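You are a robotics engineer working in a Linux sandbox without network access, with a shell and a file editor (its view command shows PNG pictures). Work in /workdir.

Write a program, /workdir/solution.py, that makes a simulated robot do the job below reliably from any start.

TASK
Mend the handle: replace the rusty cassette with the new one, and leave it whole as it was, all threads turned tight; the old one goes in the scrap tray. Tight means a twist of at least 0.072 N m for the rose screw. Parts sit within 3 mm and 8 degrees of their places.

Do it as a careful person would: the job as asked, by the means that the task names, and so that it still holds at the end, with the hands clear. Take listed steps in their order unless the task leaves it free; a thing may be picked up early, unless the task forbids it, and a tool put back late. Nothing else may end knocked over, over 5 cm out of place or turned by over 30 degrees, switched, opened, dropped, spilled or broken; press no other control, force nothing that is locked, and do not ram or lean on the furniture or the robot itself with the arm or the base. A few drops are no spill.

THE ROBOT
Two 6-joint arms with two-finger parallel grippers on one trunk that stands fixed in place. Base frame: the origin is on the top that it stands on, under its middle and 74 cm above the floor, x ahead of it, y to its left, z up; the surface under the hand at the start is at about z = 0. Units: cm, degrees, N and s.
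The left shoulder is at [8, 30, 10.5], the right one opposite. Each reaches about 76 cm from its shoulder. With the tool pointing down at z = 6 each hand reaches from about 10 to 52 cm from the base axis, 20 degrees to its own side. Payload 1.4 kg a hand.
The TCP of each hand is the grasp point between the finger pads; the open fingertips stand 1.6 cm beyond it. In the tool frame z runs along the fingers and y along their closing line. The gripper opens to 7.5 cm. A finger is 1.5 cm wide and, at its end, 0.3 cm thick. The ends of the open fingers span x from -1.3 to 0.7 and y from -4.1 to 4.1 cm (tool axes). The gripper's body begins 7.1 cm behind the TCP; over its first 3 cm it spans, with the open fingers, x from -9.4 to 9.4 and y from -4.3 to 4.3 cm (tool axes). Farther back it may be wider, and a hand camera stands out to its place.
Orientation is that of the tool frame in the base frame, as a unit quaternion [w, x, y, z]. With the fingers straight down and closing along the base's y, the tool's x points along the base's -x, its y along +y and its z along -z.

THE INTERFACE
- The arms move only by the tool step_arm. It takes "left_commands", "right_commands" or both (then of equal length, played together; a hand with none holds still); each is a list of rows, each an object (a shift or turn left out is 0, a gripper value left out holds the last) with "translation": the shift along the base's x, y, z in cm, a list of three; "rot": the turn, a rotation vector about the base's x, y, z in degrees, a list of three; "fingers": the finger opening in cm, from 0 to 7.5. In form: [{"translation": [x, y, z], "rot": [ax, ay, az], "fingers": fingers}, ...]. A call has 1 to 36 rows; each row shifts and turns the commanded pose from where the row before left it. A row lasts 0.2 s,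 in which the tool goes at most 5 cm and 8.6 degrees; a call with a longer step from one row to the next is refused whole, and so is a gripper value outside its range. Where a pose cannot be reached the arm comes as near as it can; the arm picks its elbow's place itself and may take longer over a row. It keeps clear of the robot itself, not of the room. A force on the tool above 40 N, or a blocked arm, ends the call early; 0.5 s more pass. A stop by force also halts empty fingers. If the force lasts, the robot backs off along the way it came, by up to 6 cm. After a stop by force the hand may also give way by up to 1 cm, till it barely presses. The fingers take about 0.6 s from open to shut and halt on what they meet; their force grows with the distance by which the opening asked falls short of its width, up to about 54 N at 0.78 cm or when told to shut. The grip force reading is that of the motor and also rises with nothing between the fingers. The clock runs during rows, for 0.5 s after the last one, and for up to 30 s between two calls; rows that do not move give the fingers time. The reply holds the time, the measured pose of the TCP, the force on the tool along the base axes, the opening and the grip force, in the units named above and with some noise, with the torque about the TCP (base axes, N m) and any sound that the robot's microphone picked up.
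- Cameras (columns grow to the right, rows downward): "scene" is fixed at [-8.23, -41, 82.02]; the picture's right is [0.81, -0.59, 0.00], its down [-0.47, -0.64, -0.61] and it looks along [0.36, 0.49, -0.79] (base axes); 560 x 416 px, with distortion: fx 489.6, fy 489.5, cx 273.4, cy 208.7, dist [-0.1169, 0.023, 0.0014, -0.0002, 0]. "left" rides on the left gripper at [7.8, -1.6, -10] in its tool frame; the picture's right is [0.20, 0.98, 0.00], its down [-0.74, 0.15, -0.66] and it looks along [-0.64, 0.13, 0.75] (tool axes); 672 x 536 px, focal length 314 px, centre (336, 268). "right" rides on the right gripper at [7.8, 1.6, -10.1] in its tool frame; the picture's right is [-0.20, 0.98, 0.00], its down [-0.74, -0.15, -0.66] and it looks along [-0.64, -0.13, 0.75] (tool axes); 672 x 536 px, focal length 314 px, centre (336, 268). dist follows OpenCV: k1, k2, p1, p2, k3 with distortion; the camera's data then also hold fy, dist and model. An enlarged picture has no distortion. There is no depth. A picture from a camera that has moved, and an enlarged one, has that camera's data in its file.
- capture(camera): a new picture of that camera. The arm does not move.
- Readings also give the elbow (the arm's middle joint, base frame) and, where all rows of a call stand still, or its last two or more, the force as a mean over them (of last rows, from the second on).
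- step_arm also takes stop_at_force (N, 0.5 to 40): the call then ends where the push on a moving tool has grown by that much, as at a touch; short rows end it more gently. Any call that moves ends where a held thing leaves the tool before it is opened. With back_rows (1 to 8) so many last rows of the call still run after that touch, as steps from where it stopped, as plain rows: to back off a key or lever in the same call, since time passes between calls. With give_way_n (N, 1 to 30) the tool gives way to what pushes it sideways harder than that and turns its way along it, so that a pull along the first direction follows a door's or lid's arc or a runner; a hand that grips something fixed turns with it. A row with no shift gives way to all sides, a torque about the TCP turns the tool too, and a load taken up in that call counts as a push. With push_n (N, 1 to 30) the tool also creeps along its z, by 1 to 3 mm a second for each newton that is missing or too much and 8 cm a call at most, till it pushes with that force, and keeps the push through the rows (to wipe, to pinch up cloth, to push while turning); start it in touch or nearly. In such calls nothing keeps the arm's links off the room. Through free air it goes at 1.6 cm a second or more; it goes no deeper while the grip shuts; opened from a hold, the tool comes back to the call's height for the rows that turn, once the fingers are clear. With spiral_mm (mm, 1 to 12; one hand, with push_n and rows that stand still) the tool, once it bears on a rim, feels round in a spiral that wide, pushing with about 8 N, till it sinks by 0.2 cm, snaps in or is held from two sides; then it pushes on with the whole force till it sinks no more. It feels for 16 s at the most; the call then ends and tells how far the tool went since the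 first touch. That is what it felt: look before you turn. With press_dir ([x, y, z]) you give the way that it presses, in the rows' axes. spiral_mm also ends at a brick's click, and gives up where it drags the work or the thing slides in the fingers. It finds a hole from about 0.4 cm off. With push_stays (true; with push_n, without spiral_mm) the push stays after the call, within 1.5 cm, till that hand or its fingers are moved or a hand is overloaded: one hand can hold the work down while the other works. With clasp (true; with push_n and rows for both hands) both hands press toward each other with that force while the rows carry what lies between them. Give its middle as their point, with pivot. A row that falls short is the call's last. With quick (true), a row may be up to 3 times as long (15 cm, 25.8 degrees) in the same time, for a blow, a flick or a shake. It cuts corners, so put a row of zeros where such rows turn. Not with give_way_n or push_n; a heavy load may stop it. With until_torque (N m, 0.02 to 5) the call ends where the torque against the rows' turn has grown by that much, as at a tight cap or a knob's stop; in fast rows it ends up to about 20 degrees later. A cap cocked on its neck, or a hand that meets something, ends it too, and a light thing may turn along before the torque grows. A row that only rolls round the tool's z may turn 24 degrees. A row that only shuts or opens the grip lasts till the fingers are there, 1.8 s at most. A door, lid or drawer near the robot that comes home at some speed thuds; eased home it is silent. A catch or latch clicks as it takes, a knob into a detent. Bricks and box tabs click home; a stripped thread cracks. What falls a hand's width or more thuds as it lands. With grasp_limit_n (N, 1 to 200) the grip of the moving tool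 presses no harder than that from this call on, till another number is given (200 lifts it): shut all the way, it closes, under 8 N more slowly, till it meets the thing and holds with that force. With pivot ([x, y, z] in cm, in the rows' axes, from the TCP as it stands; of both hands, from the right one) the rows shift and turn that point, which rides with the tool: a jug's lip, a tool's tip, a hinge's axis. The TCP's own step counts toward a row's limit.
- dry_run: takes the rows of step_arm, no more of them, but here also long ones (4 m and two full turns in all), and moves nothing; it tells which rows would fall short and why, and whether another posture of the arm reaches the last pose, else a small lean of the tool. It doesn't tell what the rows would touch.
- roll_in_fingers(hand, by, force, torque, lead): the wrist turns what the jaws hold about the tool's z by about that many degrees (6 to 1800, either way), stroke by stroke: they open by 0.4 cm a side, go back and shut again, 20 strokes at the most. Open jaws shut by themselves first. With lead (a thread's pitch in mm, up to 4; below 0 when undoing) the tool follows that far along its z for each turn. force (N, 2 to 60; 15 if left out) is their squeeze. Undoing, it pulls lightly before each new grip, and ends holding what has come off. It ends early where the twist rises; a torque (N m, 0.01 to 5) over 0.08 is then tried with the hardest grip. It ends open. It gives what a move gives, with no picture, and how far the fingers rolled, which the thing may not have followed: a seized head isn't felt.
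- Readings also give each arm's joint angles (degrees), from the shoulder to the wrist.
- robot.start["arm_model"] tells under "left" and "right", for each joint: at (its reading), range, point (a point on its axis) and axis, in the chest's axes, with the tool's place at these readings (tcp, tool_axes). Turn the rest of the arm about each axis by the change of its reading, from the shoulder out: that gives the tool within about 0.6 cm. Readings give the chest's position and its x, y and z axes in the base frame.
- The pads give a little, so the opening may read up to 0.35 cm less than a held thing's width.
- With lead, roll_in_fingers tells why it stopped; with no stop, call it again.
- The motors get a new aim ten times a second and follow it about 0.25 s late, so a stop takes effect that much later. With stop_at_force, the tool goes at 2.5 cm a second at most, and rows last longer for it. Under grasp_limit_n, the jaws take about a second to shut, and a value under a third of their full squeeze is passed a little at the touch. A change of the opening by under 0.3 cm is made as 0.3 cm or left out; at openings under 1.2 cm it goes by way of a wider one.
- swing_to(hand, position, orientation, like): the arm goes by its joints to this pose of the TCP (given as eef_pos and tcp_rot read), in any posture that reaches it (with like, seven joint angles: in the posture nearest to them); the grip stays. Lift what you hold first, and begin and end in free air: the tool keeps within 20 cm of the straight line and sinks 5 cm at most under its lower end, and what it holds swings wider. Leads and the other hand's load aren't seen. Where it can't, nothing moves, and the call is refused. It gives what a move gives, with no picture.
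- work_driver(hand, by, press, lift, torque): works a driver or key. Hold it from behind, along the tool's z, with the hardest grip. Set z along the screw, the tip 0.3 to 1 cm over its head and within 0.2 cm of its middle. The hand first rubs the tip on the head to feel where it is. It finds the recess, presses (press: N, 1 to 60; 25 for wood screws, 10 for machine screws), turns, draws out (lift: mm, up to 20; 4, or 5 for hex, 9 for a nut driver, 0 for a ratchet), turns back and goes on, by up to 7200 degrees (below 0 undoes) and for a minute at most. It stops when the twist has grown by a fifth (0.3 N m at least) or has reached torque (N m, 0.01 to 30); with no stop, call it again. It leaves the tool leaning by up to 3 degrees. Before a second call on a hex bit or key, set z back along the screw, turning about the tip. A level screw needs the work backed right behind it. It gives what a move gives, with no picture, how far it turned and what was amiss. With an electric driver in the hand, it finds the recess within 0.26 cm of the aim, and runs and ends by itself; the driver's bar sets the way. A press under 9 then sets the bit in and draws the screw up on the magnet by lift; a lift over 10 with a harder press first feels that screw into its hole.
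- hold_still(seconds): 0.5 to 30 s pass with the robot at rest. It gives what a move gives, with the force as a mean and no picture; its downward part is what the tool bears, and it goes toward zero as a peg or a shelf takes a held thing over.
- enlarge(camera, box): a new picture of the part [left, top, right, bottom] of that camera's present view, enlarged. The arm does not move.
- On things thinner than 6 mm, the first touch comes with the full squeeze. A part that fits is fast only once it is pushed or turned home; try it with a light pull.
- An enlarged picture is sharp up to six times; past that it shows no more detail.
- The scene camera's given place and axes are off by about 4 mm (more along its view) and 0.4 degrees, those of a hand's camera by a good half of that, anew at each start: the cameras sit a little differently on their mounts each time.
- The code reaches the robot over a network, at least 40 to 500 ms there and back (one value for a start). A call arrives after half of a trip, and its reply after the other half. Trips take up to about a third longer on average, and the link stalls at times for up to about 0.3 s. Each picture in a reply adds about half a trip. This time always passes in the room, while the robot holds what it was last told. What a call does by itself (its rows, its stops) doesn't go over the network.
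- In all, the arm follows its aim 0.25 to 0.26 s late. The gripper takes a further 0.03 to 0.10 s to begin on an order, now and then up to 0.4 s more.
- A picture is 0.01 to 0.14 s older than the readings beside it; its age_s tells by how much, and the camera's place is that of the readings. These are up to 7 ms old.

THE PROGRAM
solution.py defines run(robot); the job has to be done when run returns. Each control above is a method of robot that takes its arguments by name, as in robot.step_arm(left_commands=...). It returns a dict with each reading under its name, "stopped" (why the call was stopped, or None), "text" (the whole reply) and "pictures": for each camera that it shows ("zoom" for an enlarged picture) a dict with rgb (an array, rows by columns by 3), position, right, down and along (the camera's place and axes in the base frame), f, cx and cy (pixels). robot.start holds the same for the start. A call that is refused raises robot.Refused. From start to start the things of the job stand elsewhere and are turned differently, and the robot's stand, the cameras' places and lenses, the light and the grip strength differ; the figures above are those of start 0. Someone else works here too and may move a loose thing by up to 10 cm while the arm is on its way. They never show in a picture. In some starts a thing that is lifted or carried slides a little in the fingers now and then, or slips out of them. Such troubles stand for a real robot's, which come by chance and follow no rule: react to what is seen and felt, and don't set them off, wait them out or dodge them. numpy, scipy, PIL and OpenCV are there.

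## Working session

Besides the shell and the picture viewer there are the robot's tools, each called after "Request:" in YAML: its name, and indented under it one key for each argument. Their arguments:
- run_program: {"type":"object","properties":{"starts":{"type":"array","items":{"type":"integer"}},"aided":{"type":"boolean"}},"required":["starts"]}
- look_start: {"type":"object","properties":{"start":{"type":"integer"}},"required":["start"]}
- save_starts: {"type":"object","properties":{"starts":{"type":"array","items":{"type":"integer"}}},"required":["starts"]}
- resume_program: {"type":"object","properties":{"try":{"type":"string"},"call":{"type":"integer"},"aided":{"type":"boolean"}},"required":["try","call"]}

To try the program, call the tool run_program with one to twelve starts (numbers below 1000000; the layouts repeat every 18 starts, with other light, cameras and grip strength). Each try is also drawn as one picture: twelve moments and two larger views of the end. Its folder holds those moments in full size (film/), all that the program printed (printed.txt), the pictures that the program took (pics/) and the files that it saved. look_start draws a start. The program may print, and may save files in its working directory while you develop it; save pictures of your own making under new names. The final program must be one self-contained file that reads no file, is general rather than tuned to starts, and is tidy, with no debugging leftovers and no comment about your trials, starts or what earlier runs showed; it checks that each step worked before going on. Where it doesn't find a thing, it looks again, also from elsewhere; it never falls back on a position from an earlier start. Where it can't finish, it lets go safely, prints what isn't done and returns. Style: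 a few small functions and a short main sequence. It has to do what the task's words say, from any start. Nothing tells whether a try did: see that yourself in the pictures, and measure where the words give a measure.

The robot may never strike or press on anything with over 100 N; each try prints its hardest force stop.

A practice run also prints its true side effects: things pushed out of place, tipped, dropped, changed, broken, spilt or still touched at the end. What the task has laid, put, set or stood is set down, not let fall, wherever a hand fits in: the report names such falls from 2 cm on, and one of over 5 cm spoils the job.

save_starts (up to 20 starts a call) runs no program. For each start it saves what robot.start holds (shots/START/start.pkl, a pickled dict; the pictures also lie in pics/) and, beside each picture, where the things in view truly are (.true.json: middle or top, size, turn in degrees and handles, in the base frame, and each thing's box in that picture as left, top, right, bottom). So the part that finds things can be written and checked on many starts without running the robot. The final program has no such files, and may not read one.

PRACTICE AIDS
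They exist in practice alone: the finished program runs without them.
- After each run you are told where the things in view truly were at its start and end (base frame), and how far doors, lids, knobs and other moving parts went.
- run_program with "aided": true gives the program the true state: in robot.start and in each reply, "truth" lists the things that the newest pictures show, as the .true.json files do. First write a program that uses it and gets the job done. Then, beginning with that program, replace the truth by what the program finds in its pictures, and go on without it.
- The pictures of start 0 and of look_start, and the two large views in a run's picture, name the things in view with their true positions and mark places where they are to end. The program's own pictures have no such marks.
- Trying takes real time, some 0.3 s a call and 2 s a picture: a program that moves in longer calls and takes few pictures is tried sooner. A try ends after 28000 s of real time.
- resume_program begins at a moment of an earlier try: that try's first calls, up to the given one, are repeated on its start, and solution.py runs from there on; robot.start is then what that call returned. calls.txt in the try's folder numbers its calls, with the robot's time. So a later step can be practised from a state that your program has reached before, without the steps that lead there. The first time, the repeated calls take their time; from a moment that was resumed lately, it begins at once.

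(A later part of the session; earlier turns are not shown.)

```bash
cd /workdir && cat src/4_job.py
```

```text
# ---------------------------------------------------------------- the things

@dataclass(eq=False)
class Part:
    """A round part. Its frame T lies at the middle of its underside, and has no yaw when it is mounted."""
    name: str
    radius: float
    height: float
    seat: float             # the height of its underside when mounted
    tip: float              # the fingertips' height over its underside when it is held
    period: int = 180       # it looks the same after this turn
    yaws: tuple = tuple(range(-180, 180, 15))   # from where it can be gripped
    bar: float = 0          # the length of its bar along y
    hold: float = 12        # the force that it may take to mount it or to pull it off
    T: np.ndarray = None

    def mounted(self):
        return [flat(0, 0, self.seat, yaw) for yaw in range(0, 360, self.period)]

    def solids(self):
        """As boxes with rounded corners: frame, x0, x1, y0, y1, radius, top."""
        top = self.T[2, 3] + max(self.height, 2.9 * (self.name == "plate"))
        return [(self.T, 0, 0, 0, 0, self.radius, top), (self.T, 0, 0, 0, self.bar - .9, .9, top)]


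# Table, door, latch, tabs, screw stand and spindle.
FIXED = [(np.eye(4), *solid) for solid in [
    (0, 0, 0, 0, 200, 0), (-7, 7, -6, 15, 0, DOOR_TOP), (-1.5, 1.5, -7.6, -6, 0, 3), (-9.4, 9.4, 3, 6, 0, 1),
    (7.5, 14.5, -15.5, -12.5, .3, 1.9), (-.4, .4, -.4, .4, 0, SPINDLE_TOP)]]
FINGER = np.array([[x, thick * side, z] for x, thick, z in [
    (.6, .35, 1.6), (-.6, .35, 1.6), (.7, .6, 0), (-1.3, .5, .4), (1, 1.2, -1.5), (-2.5, 1, -1), (2, 2.5, -4),
    (-3, 2.5, -4)] for side in (0, 1)])
BODY = grid(np.linspace(-4.5, 9.4, 15), np.linspace(-4.3, 4.3, 9), [-7.1])
PLAY_OPEN = 1.4             # the fingers come round a part with so much to spare


def hand_points(opening):
    finger = FINGER + [0, opening / 2, 0]
    return np.r_[finger, finger * [1, -1, 1], BODY]


def clear(points, solids, margin=.25):
    return not any(((outside(apply(inv(T), points), *box) < radius + margin) & (points[:, 2] < top + .05)).any()
                   for T, *box, radius, top in solids)


def on_spindle(T):
    return norm(T[:2, 3]) < .6


def way_out(T):
    """How far a part at T has to go straight up to be free."""
    return SPINDLE_TOP + .4 - T[2, 3] if on_spindle(T) else 3


def grasp(part, yaw, lean):
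    """The tool's pose in the part's frame."""
    return pose([0, 0, part.tip + .55 * np.sin(np.radians(lean))], down(yaw, lean)) @ pose([0, 0, -TIP])


def spots(places, z, yaws=range(0, 360, 30)):
    return [flat(x, y, z, yaw) for x, y in places for yaw in yaws]


# ---------------------------------------------------------------- the work

class Job:
    def __init__(self, robot):
        self.robot = robot
        self.hands = [Hand(robot, side) for side in ("left", "right")]
        self.hand, self.held = None, None
        self.lever = Part("lever", 1.1, 4, 6.1, 2, period=360, yaws=(-90, 90), bar=11, hold=45)
        self.cover = Part("cover", 2.8, 2.6, 3.5, .9, period=360, yaws=(-105, -90, -75, 75, 90, 105), hold=25)
        self.plate = Part("plate", 2.47, .8, 4.5, .3)
        self.rusty = Part("rusty cassette", 2.42, 1, 3.5, .25)
        self.new = Part("new cassette", 2.42, 1, 3.5, .25)
        self.parts = [self.lever, self.cover, self.plate, self.rusty, self.new]
        for part in self.parts[:4]:
            part.T = part.mounted()[0]
        self.tray = None

    # ---- hands

    def use(self, hand):
        if self.hand not in (None, hand):
            self.go_home()
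        self.hand = hand

    def go_home(self):
        hand, self.hand = self.hand, None
        hand.travel(hand.true(hand.home, hand.joints(hand.home)), fingers=7.5)

    def survey(self):
        """Finds the door, and lets each hand learn its errors by it."""
        scene = View(self.robot.start["pictures"]["scene"])
        origin = match_door(scene, grid(np.arange(15, 45, .7), np.arange(-35, 25, .7), [0]))[:3, 3]
        print("door", origin, true_things("rose cover"))  #DEV
        for hand in self.hands:
            hand.origin = origin
            self.use(hand)
            towards = np.array([0, 4.5, 0]) - hand.base * [1, 1, 0]
            seen = 0
            for turn, short in ((0, 4), (45, 2), (-45, 2), (20, 8), (-20, 0), (0, 10)):
                spot = hand.base * [1, 1, 0] + unit(towards) * min(norm(towards) - short, 44) + [0, 0, 15]
                hand.travel(pose(spot, down(heading(towards) + turn, 8)))
                if hand.sight_door(first=not seen):
                    seen += 1
                    if seen == 1:
                        hand.sight_tip(1), hand.sight_tip(-1)
                if seen == 3:
                    break
            if not seen:
                raise Failed(f"the {hand.side} hand does not see the door")

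    # ---- planning

    def solids(self, but):
        pole = (pose(-self.hands[0].origin), 0, 0, 0, 0, 5.5, 99)
        tray = [] if self.tray is None else [(self.tray, *box, .1, 2.2) for box in (
            (-6, 6, 5, 5), (-6, 6, -5, -5), (6, 6, -5, 5), (-6, -6, -5, 5))]
        return FIXED + [pole] + tray + [s for p in self.parts if p is not but and p.T is not None for s in p.solids()]

    def usable(self, hand, part, T, G):
        """Whether the hand, with the grasp G, can take the part up from T or leave it there."""
        tool = T @ G
        return (clear(apply(tool, hand_points(2 * part.radius + PLAY_OPEN)), self.solids(part))
                and hand.reaches(tool) and hand.reaches(raised(tool, way_out(T))))

    def plans(self, part, T, places):
        """The ways (hand, grasp, place) to take a part from T to one of the places, the easiest first."""
        for lean in (0, 7, 14, 21):
            ways = [(hand, grasp(part, yaw, lean)) for hand in self.hands for yaw in part.yaws]
            for hand, G in sorted(ways, key=lambda way: way[0].effort(T @ way[1]) + min(
                    way[0].effort(place @ way[1]) for place in places)):
                if self.usable(hand, part, T, G):
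                    yield from ((hand, G, place) for place in self.fit_for(hand, part, G, places))

    def fit_for(self, hand, part, G, places):
        places = sorted(places, key=lambda place: hand.effort(place @ G))
        return (place for place in places if self.usable(hand, part, place, G))

    def plan(self, part, places):
        """The first leg of the part's way: straight to a place, or to the door's top for a new grip."""
        for way in self.plans(part, part.T, places):
            return way
        for spot in self.free(part, spots(HANDOVER, DOOR_TOP, range(0, 180, 30))):
            if next(self.plans(part, spot, places), None):
                for way in self.plans(part, part.T, [spot, spot @ flat(0, 0, 0, 180)]):
                    return way
        raise Failed(f"no hand can take the {part.name} where it has to go")

    def free(self, part, places):
        body = np.r_[circle(part.radius, part.height)[0], grid([-.9, .9], np.linspace(0, part.bar, 6), [part.height])]
        body[:, 2] -= .8
        return [place for place in places if clear(apply(place, body), self.solids(part)[len(FIXED):], .5)]

    # ---- moving parts

    def bring(self, part, places):
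        """Takes the part to one of the places."""
        for _ in range(8):
            try:
                if self.held is None:
                    hand, G, place = self.plan(part, places)
                    print("PLAN", part.name, hand.side, "yaw", round(yaw_of(part.T @ G)), "->", round(yaw_of(place @ G)), "lean", round(180 - tilt_of(G)), place[:3, 3], TRUTH.get("t"), "call", TRUTH.get("n"))  #DEV
                    self.use(hand)
                    if not self.pick(part, G):
                        continue
                self.put(part, place)
                if any(near(part.T, place, part.period) for place in places):
                    return
            except Failed as trouble:
                print(f"{part.name}: {trouble}")
                raise  #DEV
        raise Failed(f"the {part.name} could not be moved")

    def pick(self, part, G):
        hand, expected = self.hand, part.T
        hand.travel(raised(part.T @ G, way_out(part.T)), fingers=min(7.5, 2 * part.radius + PLAY_OPEN))
        hand.sight_door()
        self.locate(part)
        if not near(part.T, expected, part.period):
            return False
        goal = part.T @ G
        hand.settle(raised(goal, min(way_out(part.T), part.height + .3)), .12)
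        if not hand.move(goal, speed=.8, stop_at_force=12):
            raise Failed("the fingers met something")
        hand.settle(goal)
        hand.grip(0)
        print("   gripped", hand.width, hand.force, (inv(goal) @ hand.tool)[:3, 3])  #DEV
        if abs(hand.width - 2 * part.radius) > .5:
            raise Failed("it is not between the fingers")
        self.held = inv(G)
        if not hand.move(raised(goal, way_out(part.T)), speed=.8):
            raise Failed("it does not come up")
        print("   lifted", hand.width, hand.force, (inv(raised(goal, way_out(part.T))) @ hand.tool)[:3, 3])  #DEV
        return True

    def put(self, part, place):
        hand = self.hand
        hand.travel(raised(place, way_out(place) + .5) @ inv(self.held))
        hand.sight_door()
        self.see_held(part)
        goal = place @ inv(self.held)
        hand.settle(raised(goal, way_out(place) - .1 if on_spindle(place) else 2), .05)
        hand.move(raised(goal, -.2), speed=.4, stop_at_force=8)
        print("   lowered", hand.force, (hand.tool - goal)[:3, 3], rotvec(hand.tool[:3, :3] @ goal[:3, :3].T))  #DEV
        if on_spindle(place):
            self.seat(part, goal)
        if (hand.tool - goal)[2, 3] > (.25 if on_spindle(place) else .8):
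            raise Failed("it does not go down")
        part.T, self.held = place, None
        hand.grip(min(7.5, 2 * part.radius + PLAY_OPEN))
        hand.move(raised(goal, way_out(place)))
        self.locate(part)

    def seat(self, part, goal):
        hand = self.hand
        if part is self.plate:
            hand.follow([flat(0, 0, .15, yaw) @ goal for yaw in (0, 2, 4, 2, 0, -2, -4, -2, 0, 2, 0)], stop_at_force=15)
        if part.hold > 12:
            hand.move(raised(goal, -part.hold / 25), speed=.2, stop_at_force=min(part.hold, 38))
            print("   pressed", hand.force, (hand.tool - goal)[:3, 3], hand.width)  #DEV
        hand.move(goal)
        print("   seated", hand.force, (hand.tool - goal)[:3, 3], hand.width)  #DEV

    # ---- screws

    def choose_stroke(self, y):
        """Takes the hand that can turn farthest at the screw. Gives the yaws of its stroke to the left."""
        def stroke(hand):
            runs = groupby(range(-88, 89, 8), lambda yaw: hand.reaches(at_screw(y * 1.4, yaw, PLATE_TOP + 1.3)))
            return max((list(run) for reached, run in runs if reached), key=len, default=[])

        self.use(max(self.hands, key=lambda hand: len(stroke(hand)) + 2 * (hand is self.hand)))
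        yaws = stroke(self.hand)
        if len(yaws) < 4:
            raise Failed("no hand reaches the screws")
        return steps(yaws[0], yaws[-1])

    def feel_plate(self, y, yaw):
        """Lowers the fingers round the screw. Gives the height at which they touch the plate."""
        hand = self.hand
        hand.travel(at_screw(y, yaw, SPINDLE_TOP + 1.5), fingers=1.45)
        hand.sight_door()
        way = [hand.within_reach(at_screw(y, yaw, z)) for z in (SPINDLE_TOP + .3, 7.2)]
        hand.follow(way, speed=.5, stop_at_force=10)
        hand.settle(way[-1], .05)
        dump("screw", hand, hand.zoom([0, y, PLATE_TOP], 7))  #DEV
        hand.move(at_screw(y, yaw, PLATE_TOP + .4), speed=.3, stop_at_force=8)
        hand.move(at_screw(y, yaw, PLATE_TOP - .5), speed=.1, stop_at_force=4)
        print("   touch", hand.force, hand.tool[:3, 3])  #DEV
        if abs(hand.tool[2, 3] - TIP - PLATE_TOP) > .3:
            raise Failed("the fingers do not come down round the screw")
        return hand.tool[2, 3] - TIP

    def stroke(self, y, yaws, z):
        """Grips the screw with the tips at height z and turns it through the yaws."""
        hand = self.hand
        rows = hand.rows([at_screw(y, yaws[0], z)], .8) + [{}, {"fingers": 0}]
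        done = hand.step(rows + hand.rows([at_screw(y, yaw, z) for yaw in yaws[1:]], turn=25) + [{}, {}], quick=True)
        print("    ", (hand.tool - at_screw(y, 0, z))[:3, 3], round(z, 2), hand.force, hand.twist, hand.width, TRUTH["t"], end="")  #DEV
        return done and .55 < hand.width < 1

    def roll_back(self, y, yaws):
        """Lets go and turns through the yaws, above the screw and away from the spindle."""
        hand, above = self.hand, PLATE_TOP + 1.3
        goal = at_screw(y * 1.05, yaws[-1], above)
        rows = [{"fingers": 1.45}] + hand.rows([at_screw(y * 1.05, yaws[0], above)]) + [{}]
        rows += hand.rows([at_screw(y * 1.4, yaw, above) for yaw in yaws[1:]], turn=25)
        hand.step(rows + hand.rows([goal]) + [{}], quick=True)
        print("  | back", (hand.tool - goal)[:3, 3], hand.force)  #DEV
        if norm((hand.tool - goal)[:2, 3]) > .2:
            hand.settle(goal)

    def turn_screw(self, y, turns):
        """Turns the screw at y to the left, or (turns < 0) to the right till it is tight."""
        yaws = self.choose_stroke(y)[::int(np.sign(turns))]
        firm = yaws[np.argmax(abs(yaws) < 52):]
        twists, done = [], 0
        print("SCREW", y, self.hand.side, yaws[0], yaws[-1], firm[0], TRUTH.get("t"), "call", TRUTH.get("n"))  #DEV
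        level, now = self.feel_plate(y, firm[0]), firm[0]
        while done < abs(turns):
            out = done if turns > 0 else 6.3 - done
            stroke = firm if out < .3 else yaws
            self.roll_back(y, steps(now, stroke[0]))
            if not self.stroke(y, stroke, level + np.clip(PITCH * out, 0, .3)):
                raise Failed("the fingers have lost the screw")
            done, now = done + np.ptp(stroke) / 360, stroke[-1]
            twists.append(self.hand.twist)
            if turns < 0 and len(twists) > 2 and min(twists[-3:]) > TIGHT:
                break
        self.roll_back(y, [now])
        self.hand.follow([self.hand.within_reach(at_screw(y * 1.4, now, z)) for z in (7, 10)], stop_at_force=15)
        dump("screwed", self.hand, self.hand.look()); print("   TRUE", true_things("rose screw"), [t["foot_top_z"] for t in TRUTH.get("now") or [] if t["name"] == "rose screw"])  #DEV


def steps(a, b):
    return np.linspace(a, b, int(abs(b - a) / 24) + 2)


def at_screw(y, yaw, z):
    """The tool with its tips at height z round a screw. At yaw 0 the fingers' slim side faces the spindle."""
    return pose([0, y, z + TIP], down(90 * np.sign(y) + yaw))


PITCH = .08
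HANDOVER = [(0, 12.2)]
PARKING = [(4, 7), (-4, 7)]


def near(A, B, period):
    return norm((A - B)[:3, 3]) < .8 and abs(wrap(yaw_of(A) - yaw_of(B), period)) < 8


def run(robot):
    robot = Spy(robot)  #DEV
    job = Job(robot)
    STATE["job"] = job  #DEV
    job.survey()
    job.find_tray()
    job.find(job.new)
    job.bring(job.lever, [flat(-5.3 * np.sign(job.new.T[0, 3]), -7.6, .8)])
    job.bring(job.cover, job.free(job.cover, spots(PARKING, DOOR_TOP, [0])))
    for y in SCREWS:
        job.turn_screw(y, 7.7)
    job.bring(job.plate, job.free(job.plate, spots(PARKING, DOOR_TOP, [0])))
    job.bring(job.rusty, [job.tray @ spot for spot in spots([(0, 0)], .4)])
    job.bring(job.new, job.new.mounted())
    job.bring(job.plate, job.plate.mounted())
    for y in SCREWS:
        job.turn_screw(y, -10)
    job.bring(job.cover, job.cover.mounted())
    job.bring(job.lever, job.lever.mounted())
    job.go_home()
```

```bash
cd /workdir && cat src/dev.py stub.py fake.py ff.sh off.py mont.py; cat r.py x1.py
```

```text
import pickle, copy, time
np.set_printoptions(precision=2, suppress=True, linewidth=200)
DUMPS = [0]
TRUTH = {}
def dump(name, hand, view, **more):
    DUMPS[0] += 1
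    v = dict(view.__dict__); v["log"] = cv2.imencode(".png", np.rint(np.exp(view.log) - 8).clip(0, 255).astype(np.uint8))[1]
    v = {k: x for k, x in v.items() if k in ("T", "f", "centre", "size", "log", "mount")}
    pickle.dump(dict(view=v, tool=hand.tool, side=hand.side, width=hand.width, origin=hand.origin, error=hand.error, truth=TRUTH.get("now"), **more), open(f"d{DUMPS[0]:03d}_{name}.pkl", "wb"))
class Spy:
    def __init__(s, robot): s.r = robot; s.start = pickle.load(open('/workdir/shots/5/start.pkl', 'rb')) if RESUME else robot.start; s.Refused = robot.Refused; s.n = 0; TRUTH["start"] = robot.start.get("truth")
    def __getattr__(s, name):
        def call(**k):
            r = getattr(s.r, name)(**k); s.n += 1
            if "truth" in r and r.get("pictures"): TRUTH["now"] = r["truth"]
            if r.get("heard"): print("   HEARD", r["heard"], "at", r.get("time_s"))
            if "time_s" in r: TRUTH["t"] = r["time_s"]
            TRUTH["n"] = s.n
            return r
        return call
def true_things(word):
    return [(t["centre"], t["yaw"], t.get("tilt")) for t in TRUTH.get("now") or [] if word in t["name"] and "centre" in t]
STATE = {}
NAMES = {"lever": "door lever", "cover": "rose cover", "plate": "rose plate"}
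def spindle():
    c = [t for t in TRUTH["start"] if t["name"] == "rose cover"][0]["centre"]
    return np.array([c[0], c[1], 0])
def true_pose(name, truth=None):
    for t in truth or TRUTH.get("now") or []:
        if t["name"] == NAMES.get(name, name) and "centre" in t:
            T = flat(*(np.r_[t["centre"][:2], t["foot_top_z"][0]] - spindle()), t["yaw"] + (0 if name == "scrap tray" else 90))
            return T @ pose([0, -4.93, 0]) if name == "lever" else T
RESUME = None   # (run folder, step)
def _checkpoints():
    depth, count = [0], [0]
    def wrap_(f):
        def g(job, *a, **k):
            if depth[0]: return f(job, *a, **k)
            count[0] += 1
            if RESUME and count[0] == 1:
                wides = {h.side: h.wide for h in job.hands}
                s = pickle.load(open(f"/workdir/runs/{RESUME[0]}/step{RESUME[1]:02d}.pkl", "rb"))
                for h, d in zip(job.hands, s["hands"]): h.__dict__.update(d)
                for p, T in zip(job.parts, s["parts"]): p.T = T
                job.__dict__.update(s["job"]); job.hand = None if s["hand"] is None else job.hands[s["hand"]]
                TRUTH.update(s["truth"]); job.robot.n = TRUTH["n"]
                for h in job.hands: h.wide = wides[h.side]
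            if RESUME and count[0] < RESUME[1]: return
            pickle.dump(dict(hands=[{k: v for k, v in h.__dict__.items() if k not in ("robot", "reply")} | {"wide": None} for h in job.hands], parts=[p.T for p in job.parts], truth=TRUTH,
                job={k: v for k, v in job.__dict__.items() if k in ("tray", "held")}, hand=None if job.hand is None else job.hands.index(job.hand)), open(f"step{count[0]:02d}.pkl", "wb"))
            print(f"=== STEP {count[0]} {f.__name__} after call {TRUTH.get('n')} t {TRUTH.get('t')}")
            depth[0] += 1
            try: return f(job, *a, **k)
            finally: depth[0] -= 1
        return g
    for n in ("survey", "bring", "turn_screw"): setattr(Job, n, wrap_(getattr(Job, n)))
if "OFFLINE" not in globals(): _checkpoints()
def screws(hand, note, pic=False):
    hand.zoom([0, 0, 5.5], 7)
    S = spindle()
    print(f"{note:14s}", [((np.array(t["centre"]) - S).round(2).tolist(), t["tilt"], t["foot_top_z"][0]) + ((t["yaw"],) if "screw" not in t["name"] or pic else ()) for t in TRUTH["now"] if t["name"] in ("rose screw", "rose plate", "new cassette")], hand.force)
def _locate(self, part):
    view = self.hand.zoom(apply(part.T, [0, part.bar / 4, part.height / 2]), 8 + part.bar / 2)
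    T = true_pose(part.name)
    dump("locate", self.hand, view, part=part.name, T=part.T, true=T)
    print("   locate", part.name, part.T[:3, 3], round(yaw_of(part.T)), None if T is None else (T[:3, 3], round(yaw_of(T))), true_things(NAMES.get(part.name, part.name)))
    if T is not None and not on_spindle(part.T): part.T = T @ flat(0, 0, 0, part.period * round(wrap(yaw_of(part.T) - yaw_of(T)) / part.period))
def _held(self, part):
    E = self.hand.tool @ self.held
    view = self.hand.zoom(apply(E, [0, part.bar / 4, part.height / 2]), 8 + part.bar / 2)
    T = true_pose(part.name)
    dump("held", self.hand, view, part=part.name, T=E, true=T)
    print("   held", part.name, E[:3, 3], round(yaw_of(E)), round(tilt_of(E)), None if T is None else (T[:3, 3], round(yaw_of(T))), true_things(NAMES.get(part.name, part.name)))
def _find(self, part): part.T = true_pose(part.name, TRUTH["start"])
def _tray(self): self.tray = true_pose("scrap tray", TRUTH["start"])
Job.locate, Job.see_held, Job.find, Job.find_tray = _locate, _held, _find, _tray
from off import *
import io,contextlib
def truth_of(s):
    T={}
    for f in glob.glob(f'shots/{s}/pics/*.true.json'):
        for t in json.load(open(f))['things']:
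            if 'centre' in t: T[t['name']]=t
    if 'new cassette' not in T: T['new cassette']=dict(name='new cassette',centre=[30,-33,.5],yaw=40,foot_top_z=[0,1])
    return list(T.values())
class Fake:
    Refused=RuntimeError
    def __init__(s,n):
        s.start=pickle.load(open(f'shots/{n}/start.pkl','rb')); s.start['truth']=truth_of(n)
        s.h={k:Hand(s,k) for k in('left','right')}; s.T={k:h.read.copy() for k,h in s.h.items()}; s.w=dict(left=7.5,right=7.5); s.t=0; s.bad=0; s.q={k:h.q for k,h in s.h.items()}
    def step_arm(s,left_commands,right_commands,**o):
        stop=None
        for k,rows in(('left',left_commands),('right',right_commands)):
            for r in rows:
                t,v=np.array(r.get('translation',[0,0,0.])),np.array(r.get('rot',[0,0,0.]))
                pure=norm(t)==0 and norm(v)>0 and abs(abs(unit(v)@s.T[k][:3,2])-1)<1e-4
                assert norm(t)<=5 and norm(v)<=(25.8 if o.get('quick') else 8.6),(t,v)
                s.T[k]=pose(s.T[k][:3,3]+t,rot(v)@s.T[k][:3,:3])
                if 'fingers' in r:
                    s.w[k]=r['fingers']
                    if r['fingers']==0:
                        f=sys._getframe()
                        while f and 'part' not in f.f_locals: f=f.f_back
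                        s.w[k]=2*f.f_locals['part'].radius if f else .77
                if norm(t)+norm(v)>0:
                    q=s.h[k].joints(s.T[k]); h=s.h[k]
                    if q is None or min((q-h.range[:,0]).min(),(h.range[:,1]-q).min())<-1: s.bad+=1; print('      BAD',k,s.T[k][:3,3],q)
                    else: s.q[k]=q
                if o.get('stop_at_force')==4 and s.T[k][2,3]<PLATE_TOP+TIP and norm(t)>0: stop='touch'; break
        s.t+=.2*len(rows)+.9
        r=dict(stopped=stop,time_s=s.t)
        for k in s.T:
            x,y,z,w=Rotation.from_matrix(s.T[k][:3,:3]).as_quat(); q=s.q[k]
            r.update({k+'_tcp_rot':[w,x,y,z],k+'_eef_pos':s.T[k][:3,3],k+'_joint angles':[*q[:2],0,*q[2:]],k+'_grip_width':s.w[k],k+'_force':[0,0,0],k+'_moment':[0,0,0]})
        return r
def sd(self,first=False): self.origin[:]=spindle(); return True
Hand.sight_door=sd; Hand.sight_tip=lambda *a:True; Hand.zoom=Hand.look=lambda *a:None
exec(open('stub.py').read())
Job.locate=Job.see_held=lambda *a:None
for n in map(int,sys.argv[1:]):
    f=Fake(n); o=io.StringIO(); t=time.time()
    with contextlib.redirect_stdout(o):
        try: run(f)
        except Failed as e: print('FAILED',e)
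    print('==',n,'sim',round(f.t),'cpu',round(time.time()-t),'bad',f.bad)
    print('\n'.join(l[:100] for l in o.getvalue().split('\n') if l[:4] in('PLAN','SCRE','FAIL')or'BAD'in l)[:2500])
export OMP_NUM_THREADS=1; (timeout 500 python3 fake.py $1 > tmp/f1.txt 2>&1 & timeout 500 python3 fake.py $2 > tmp/f2.txt 2>&1; wait); cat tmp/f1.txt tmp/f2.txt | cut -c1-75 | sed 's/PLAN //; s/ cassette//; s/  */ /g; s/\] .*/]/' | awk '/^==/{printf "\n%s\n",$0;next}{printf "%s | ",$0}'
"""offline helpers: from off import *"""
import glob,os,sys,json
OFFLINE=1
exec(''.join(open(f).read() for f in sorted(glob.glob('/workdir/src/[1-4]_*.py')))+open('/workdir/src/dev.py').read())
from PIL import Image
def dump(*a,**k): pass
def ld(f):
    d=pickle.load(open(f,'rb')); v=View.__new__(View); v.__dict__.update(d['view']); v.rgb=cv2.imdecode(v.log,1); v.log=np.log(v.rgb.astype(np.float32)+8); d['view']=v; return d
def sheet(ims,cols,out='/workdir/tmp/a.png',sc=1):
    ims=[cv2.resize(np.ascontiguousarray(i),None,fx=sc,fy=sc,interpolation=cv2.INTER_AREA) for i in ims]
    h=max(i.shape[0] for i in ims);w=max(i.shape[1] for i in ims);M=np.zeros((h*((len(ims)+cols-1)//cols),w*cols,3),np.uint8)
    for k,i in enumerate(ims): M[h*(k//cols):h*(k//cols)+i.shape[0],w*(k%cols):w*(k%cols)+i.shape[1]]=i
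    Image.fromarray(M).save(out)
def rgb(v,gamma=1): return (255*((np.exp(v.log)-8).clip(0,255)/255)**gamma).astype(np.uint8)
def dots(im,uv,c=(255,0,255),r=1):
    for q in np.reshape(uv,(-1,2)): cv2.circle(im,tuple(int(x) for x in np.rint(q)),r,c,-1)
    return im
def label(im,t): cv2.putText(im,str(t),(5,28),0,.9,(0,255,0),2); return im
import sys
from PIL import Image, ImageDraw
# usage: mont.py out cols scale files...
out,cols,sc=sys.argv[1],int(sys.argv[2]),float(sys.argv[3])
fs=sys.argv[4:]
ims=[Image.open(f).convert('RGB') for f in fs]
ims=[i.resize((int(i.width*sc),int(i.height*sc)),Image.LANCZOS) for i in ims]
w=max(i.width for i in ims);h=max(i.height for i in ims)
M=Image.new('RGB',(w*cols,h*((len(ims)+cols-1)//cols)))
for k,i in enumerate(ims):
    ImageDraw.Draw(i).text((3,3),'/'.join(fs[k].split('/')[-3::2]),fill=(255,0,255))
    M.paste(i,(w*(k%cols),h*(k//cols)))
M.save(out)
RESUME=("014_start5",4)
RESUME=("022_start5",9)
def _seat(self,part,goal):
    hand=self.hand
    screws(hand,"down")
    for k in range(3):
        hand.move(raised(goal,1.2),speed=.4); screws(hand,"up")
        hand.move(raised(goal,.7),speed=.1); screws(hand,"touching")
        hand.move(raised(goal,.1),speed=.1); screws(hand,"down")
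    for yaw in (2,4,0,-2,-4,0):
        hand.move(flat(0,0,.15,yaw)@goal); screws(hand,f"yaw {yaw}")
    raise SystemExit
Job.seat=_seat
```

```bash
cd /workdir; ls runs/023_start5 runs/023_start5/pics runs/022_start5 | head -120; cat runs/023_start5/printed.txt
```

```text
runs/022_start5:
calls.txt
d001_screw.pkl
d002_screwed.pkl
d003_screw.pkl
d004_screwed.pkl
d005_locate.pkl
d006_held.pkl
d007_locate.pkl
d008_locate.pkl
d009_nodoor.pkl
d010_held.pkl
d011_locate.pkl
d012_nodoor.pkl
d013_locate.pkl
d014_held.pkl
d015_locate.pkl
d016_locate.pkl
d017_held.pkl
d018_locate.pkl
d019_screw.pkl
film
film.png
pics
printed.txt
solution.py
step04.pkl
step05.pkl
step06.pkl
step07.pkl
step08.pkl
step09.pkl
step10.pkl

runs/023_start5:
calls.txt
d001_locate.pkl
d002_held.pkl
film
film.png
pics
printed.txt
solution.py
step09.pkl

runs/023_start5/pics:
300_zoom.json
300_zoom.png
302_right.json
302_right.png
303_zoom.json
303_zoom.png
312_right.json
312_right.png
313_zoom.json
313_zoom.png
320_zoom.json
320_zoom.png
322_zoom.json
322_zoom.png
324_zoom.json
324_zoom.png
326_zoom.json
326_zoom.png
328_zoom.json
328_zoom.png
330_zoom.json
330_zoom.png
332_zoom.json
332_zoom.png
334_zoom.json
334_zoom.png
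336_zoom.json
336_zoom.png
338_zoom.json
338_zoom.png
340_zoom.json
340_zoom.png
342_zoom.json
342_zoom.png
345_zoom.json
345_zoom.png
347_zoom.json
347_zoom.png
349_zoom.json
349_zoom.png
351_zoom.json
351_zoom.png
=== STEP 9 bring after call 254 t 508.6
PLAN plate right yaw 15 -> 15 lean 0 [0.  0.  4.5] 508.6 call 254
   door right 3 of 3 1.5 [ 0.08 -0.08  0.02] [ 0.03 -0.14 -0.1 ]
   locate plate [4.  6.9 3.5] 0 (array([4. , 6.9, 3.5]), 0) [([37.0, -0.6, 3.9], -90.0, 0)]
   gripped 4.86 [-0.12 -0.18  0.73] [-0.06  0.02  0.03]
   lifted 4.86 [-0.1 -1.7 -0.6] [-0.06 -0.01  0.08]
   door right 4 of 4 1.0 [-0.01  0.05 -0.04] [-0.01 -0.06  0.09]
   held plate [0.11 0.05 9.09] 0 0 (array([0. , 0. , 9.2]), 0) [([33.0, -7.5, 9.6], -90.0, 0)]
   lowered [-0.1  0.3 -0.9] [-0.02  0.04 -0.04] [ 0.33 -0.08 -0.07]
down           [([0.0, 0.0, 4.0], 0, 3.5, -85.0), ([0.0, 0.0, 4.9], 0, 4.5, -90.0), ([0.1, 1.8, 4.9], 16, 3.3), ([-0.1, -1.9, 4.9], 18, 3.3)] [-0.1  0.3 -0.9]
up             [([0.0, 0.0, 4.0], 0, 3.5, -86.0), ([0.0, 0.0, 6.1], 0, 5.7, -91.0), ([0.2, 1.8, 5.5], 2, 4.0), ([-0.2, -1.8, 5.5], 4, 4.0)] [-0.4  1.1 -0.7]
touching       [([0.0, 0.0, 4.0], 0, 3.5, -86.0), ([0.0, 0.0, 5.8], 0, 5.4, -91.0), ([0.1, 1.8, 5.1], 2, 3.7), ([-0.2, -1.8, 5.2], 5, 3.7)] [ 0.7  0.6 -0.1]
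down           [([0.0, 0.0, 4.0], 0, 3.5, -86.0), ([0.0, 0.0, 5.1], 1, 4.7, -91.0), ([0.0, 1.8, 4.9], 18, 3.4), ([0.0, -1.8, 4.7], 0, 3.3)] [ 1.3  0.3 -1.2]
up             [([0.0, 0.0, 4.0], 0, 3.5, -86.0), ([0.0, 0.0, 6.1], 0, 5.7, -91.0), ([-0.1, 1.8, 5.5], 0, 4.0), ([0.0, -1.8, 5.4], 0, 4.0)] [ 1.5  0.4 -1. ]
touching       [([0.0, 0.0, 4.0], 0, 3.5, -86.0), ([0.0, 0.0, 5.8], 1, 5.4, -91.0), ([-0.1, 1.8, 5.2], 1, 3.7), ([0.0, -1.8, 5.2], 1, 3.7)] [ 0.3  0.8 -0.7]
down           [([0.0, 0.0, 4.0], 0, 3.5, -85.0), ([0.0, 0.0, 5.2], 2, 4.7, -91.0), ([0.0, 1.8, 4.7], 0, 3.3), ([0.0, -1.8, 4.7], 0, 3.3)] [ 0.   0.1 -1.2]
up             [([0.0, 0.0, 4.0], 0, 3.5, -85.0), ([0.0, 0.0, 5.9], 1, 5.4, -91.0), ([0.0, 1.8, 5.2], 1, 3.8), ([0.0, -1.8, 5.2], 1, 3.8)] [-0.1  0.2 -1.9]
touching       [([0.0, 0.0, 4.0], 0, 3.5, -85.0), ([0.0, 0.0, 5.7], 1, 5.2, -91.0), ([0.0, 1.8, 5.1], 1, 3.6), ([0.0, -1.8, 5.0], 1, 3.6)] [ 1.2  0.5 -0.7]
down           [([0.1, 0.1, 4.0], 1, 3.5, -90.0), ([0.0, 0.0, 5.6], 9, 4.7, -90.0), ([-0.1, 1.8, 4.8], 3, 3.3), ([-0.3, -2.0, 5.5], 32, 4.0)] [0.8 3.1 9.5]
yaw 2          [([0.1, 0.1, 4.0], 1, 3.5, -90.0), ([0.0, 0.0, 5.7], 9, 4.7, -90.0), ([-0.1, 1.8, 4.9], 4, 3.4), ([-0.3, -2.0, 5.5], 32, 4.0)] [0.4 2.  7.1]
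yaw 4          [([0.1, 0.1, 4.0], 1, 3.5, -90.0), ([0.0, 0.0, 5.7], 8, 4.8, -90.0), ([0.0, 1.7, 4.9], 6, 3.4), ([-0.3, -2.0, 5.6], 32, 4.1)] [0.5 0.7 8.1]
yaw 0          [([0.1, 0.1, 4.0], 0, 3.5, -90.0), ([0.0, 0.0, 5.8], 8, 4.9, -90.0), ([0.2, 1.8, 4.9], 6, 3.4), ([-0.3, -2.0, 5.6], 32, 4.1)] [ 3.2  2.8 10. ]
yaw -2         [([0.1, 0.1, 4.0], 0, 3.5, -90.0), ([0.0, 0.0, 5.8], 8, 4.9, -90.0), ([0.2, 1.8, 5.0], 6, 3.5), ([-0.3, -2.0, 5.6], 32, 4.1)] [ 1.7  1.6 10.9]
yaw -4         [([0.1, 0.1, 4.0], 0, 3.5, -90.0), ([0.0, 0.0, 5.8], 8, 4.9, -90.0), ([0.2, 1.8, 5.0], 6, 3.5), ([-0.3, -1.9, 5.7], 31, 4.1)] [-0.3 -0.1  9.5]
yaw 0          [([0.1, 0.1, 4.0], 0, 3.5, -90.0), ([0.0, 0.0, 5.8], 8, 5.0, -90.0), ([0.2, 1.8, 5.0], 5, 3.5), ([-0.3, -1.9, 5.7], 31, 4.1)] [-0.3  0.6  9.9]
```

View /workdir/start0/pics/000_scene.png

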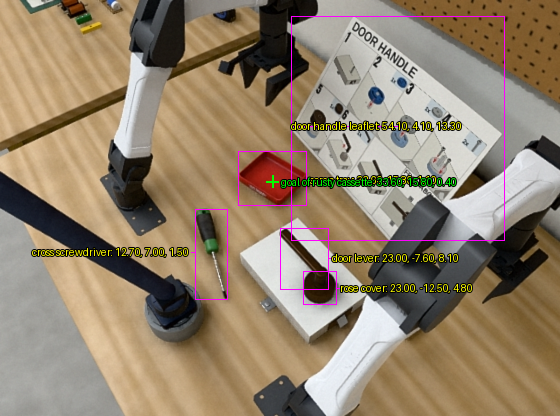

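```bash
cd /workdir && python3 mont.py tmp/a.png 3 0.75 runs/023_start5/pics/{313,320,322,326,332,338}_zoom.png
```

```text
(no output)
```

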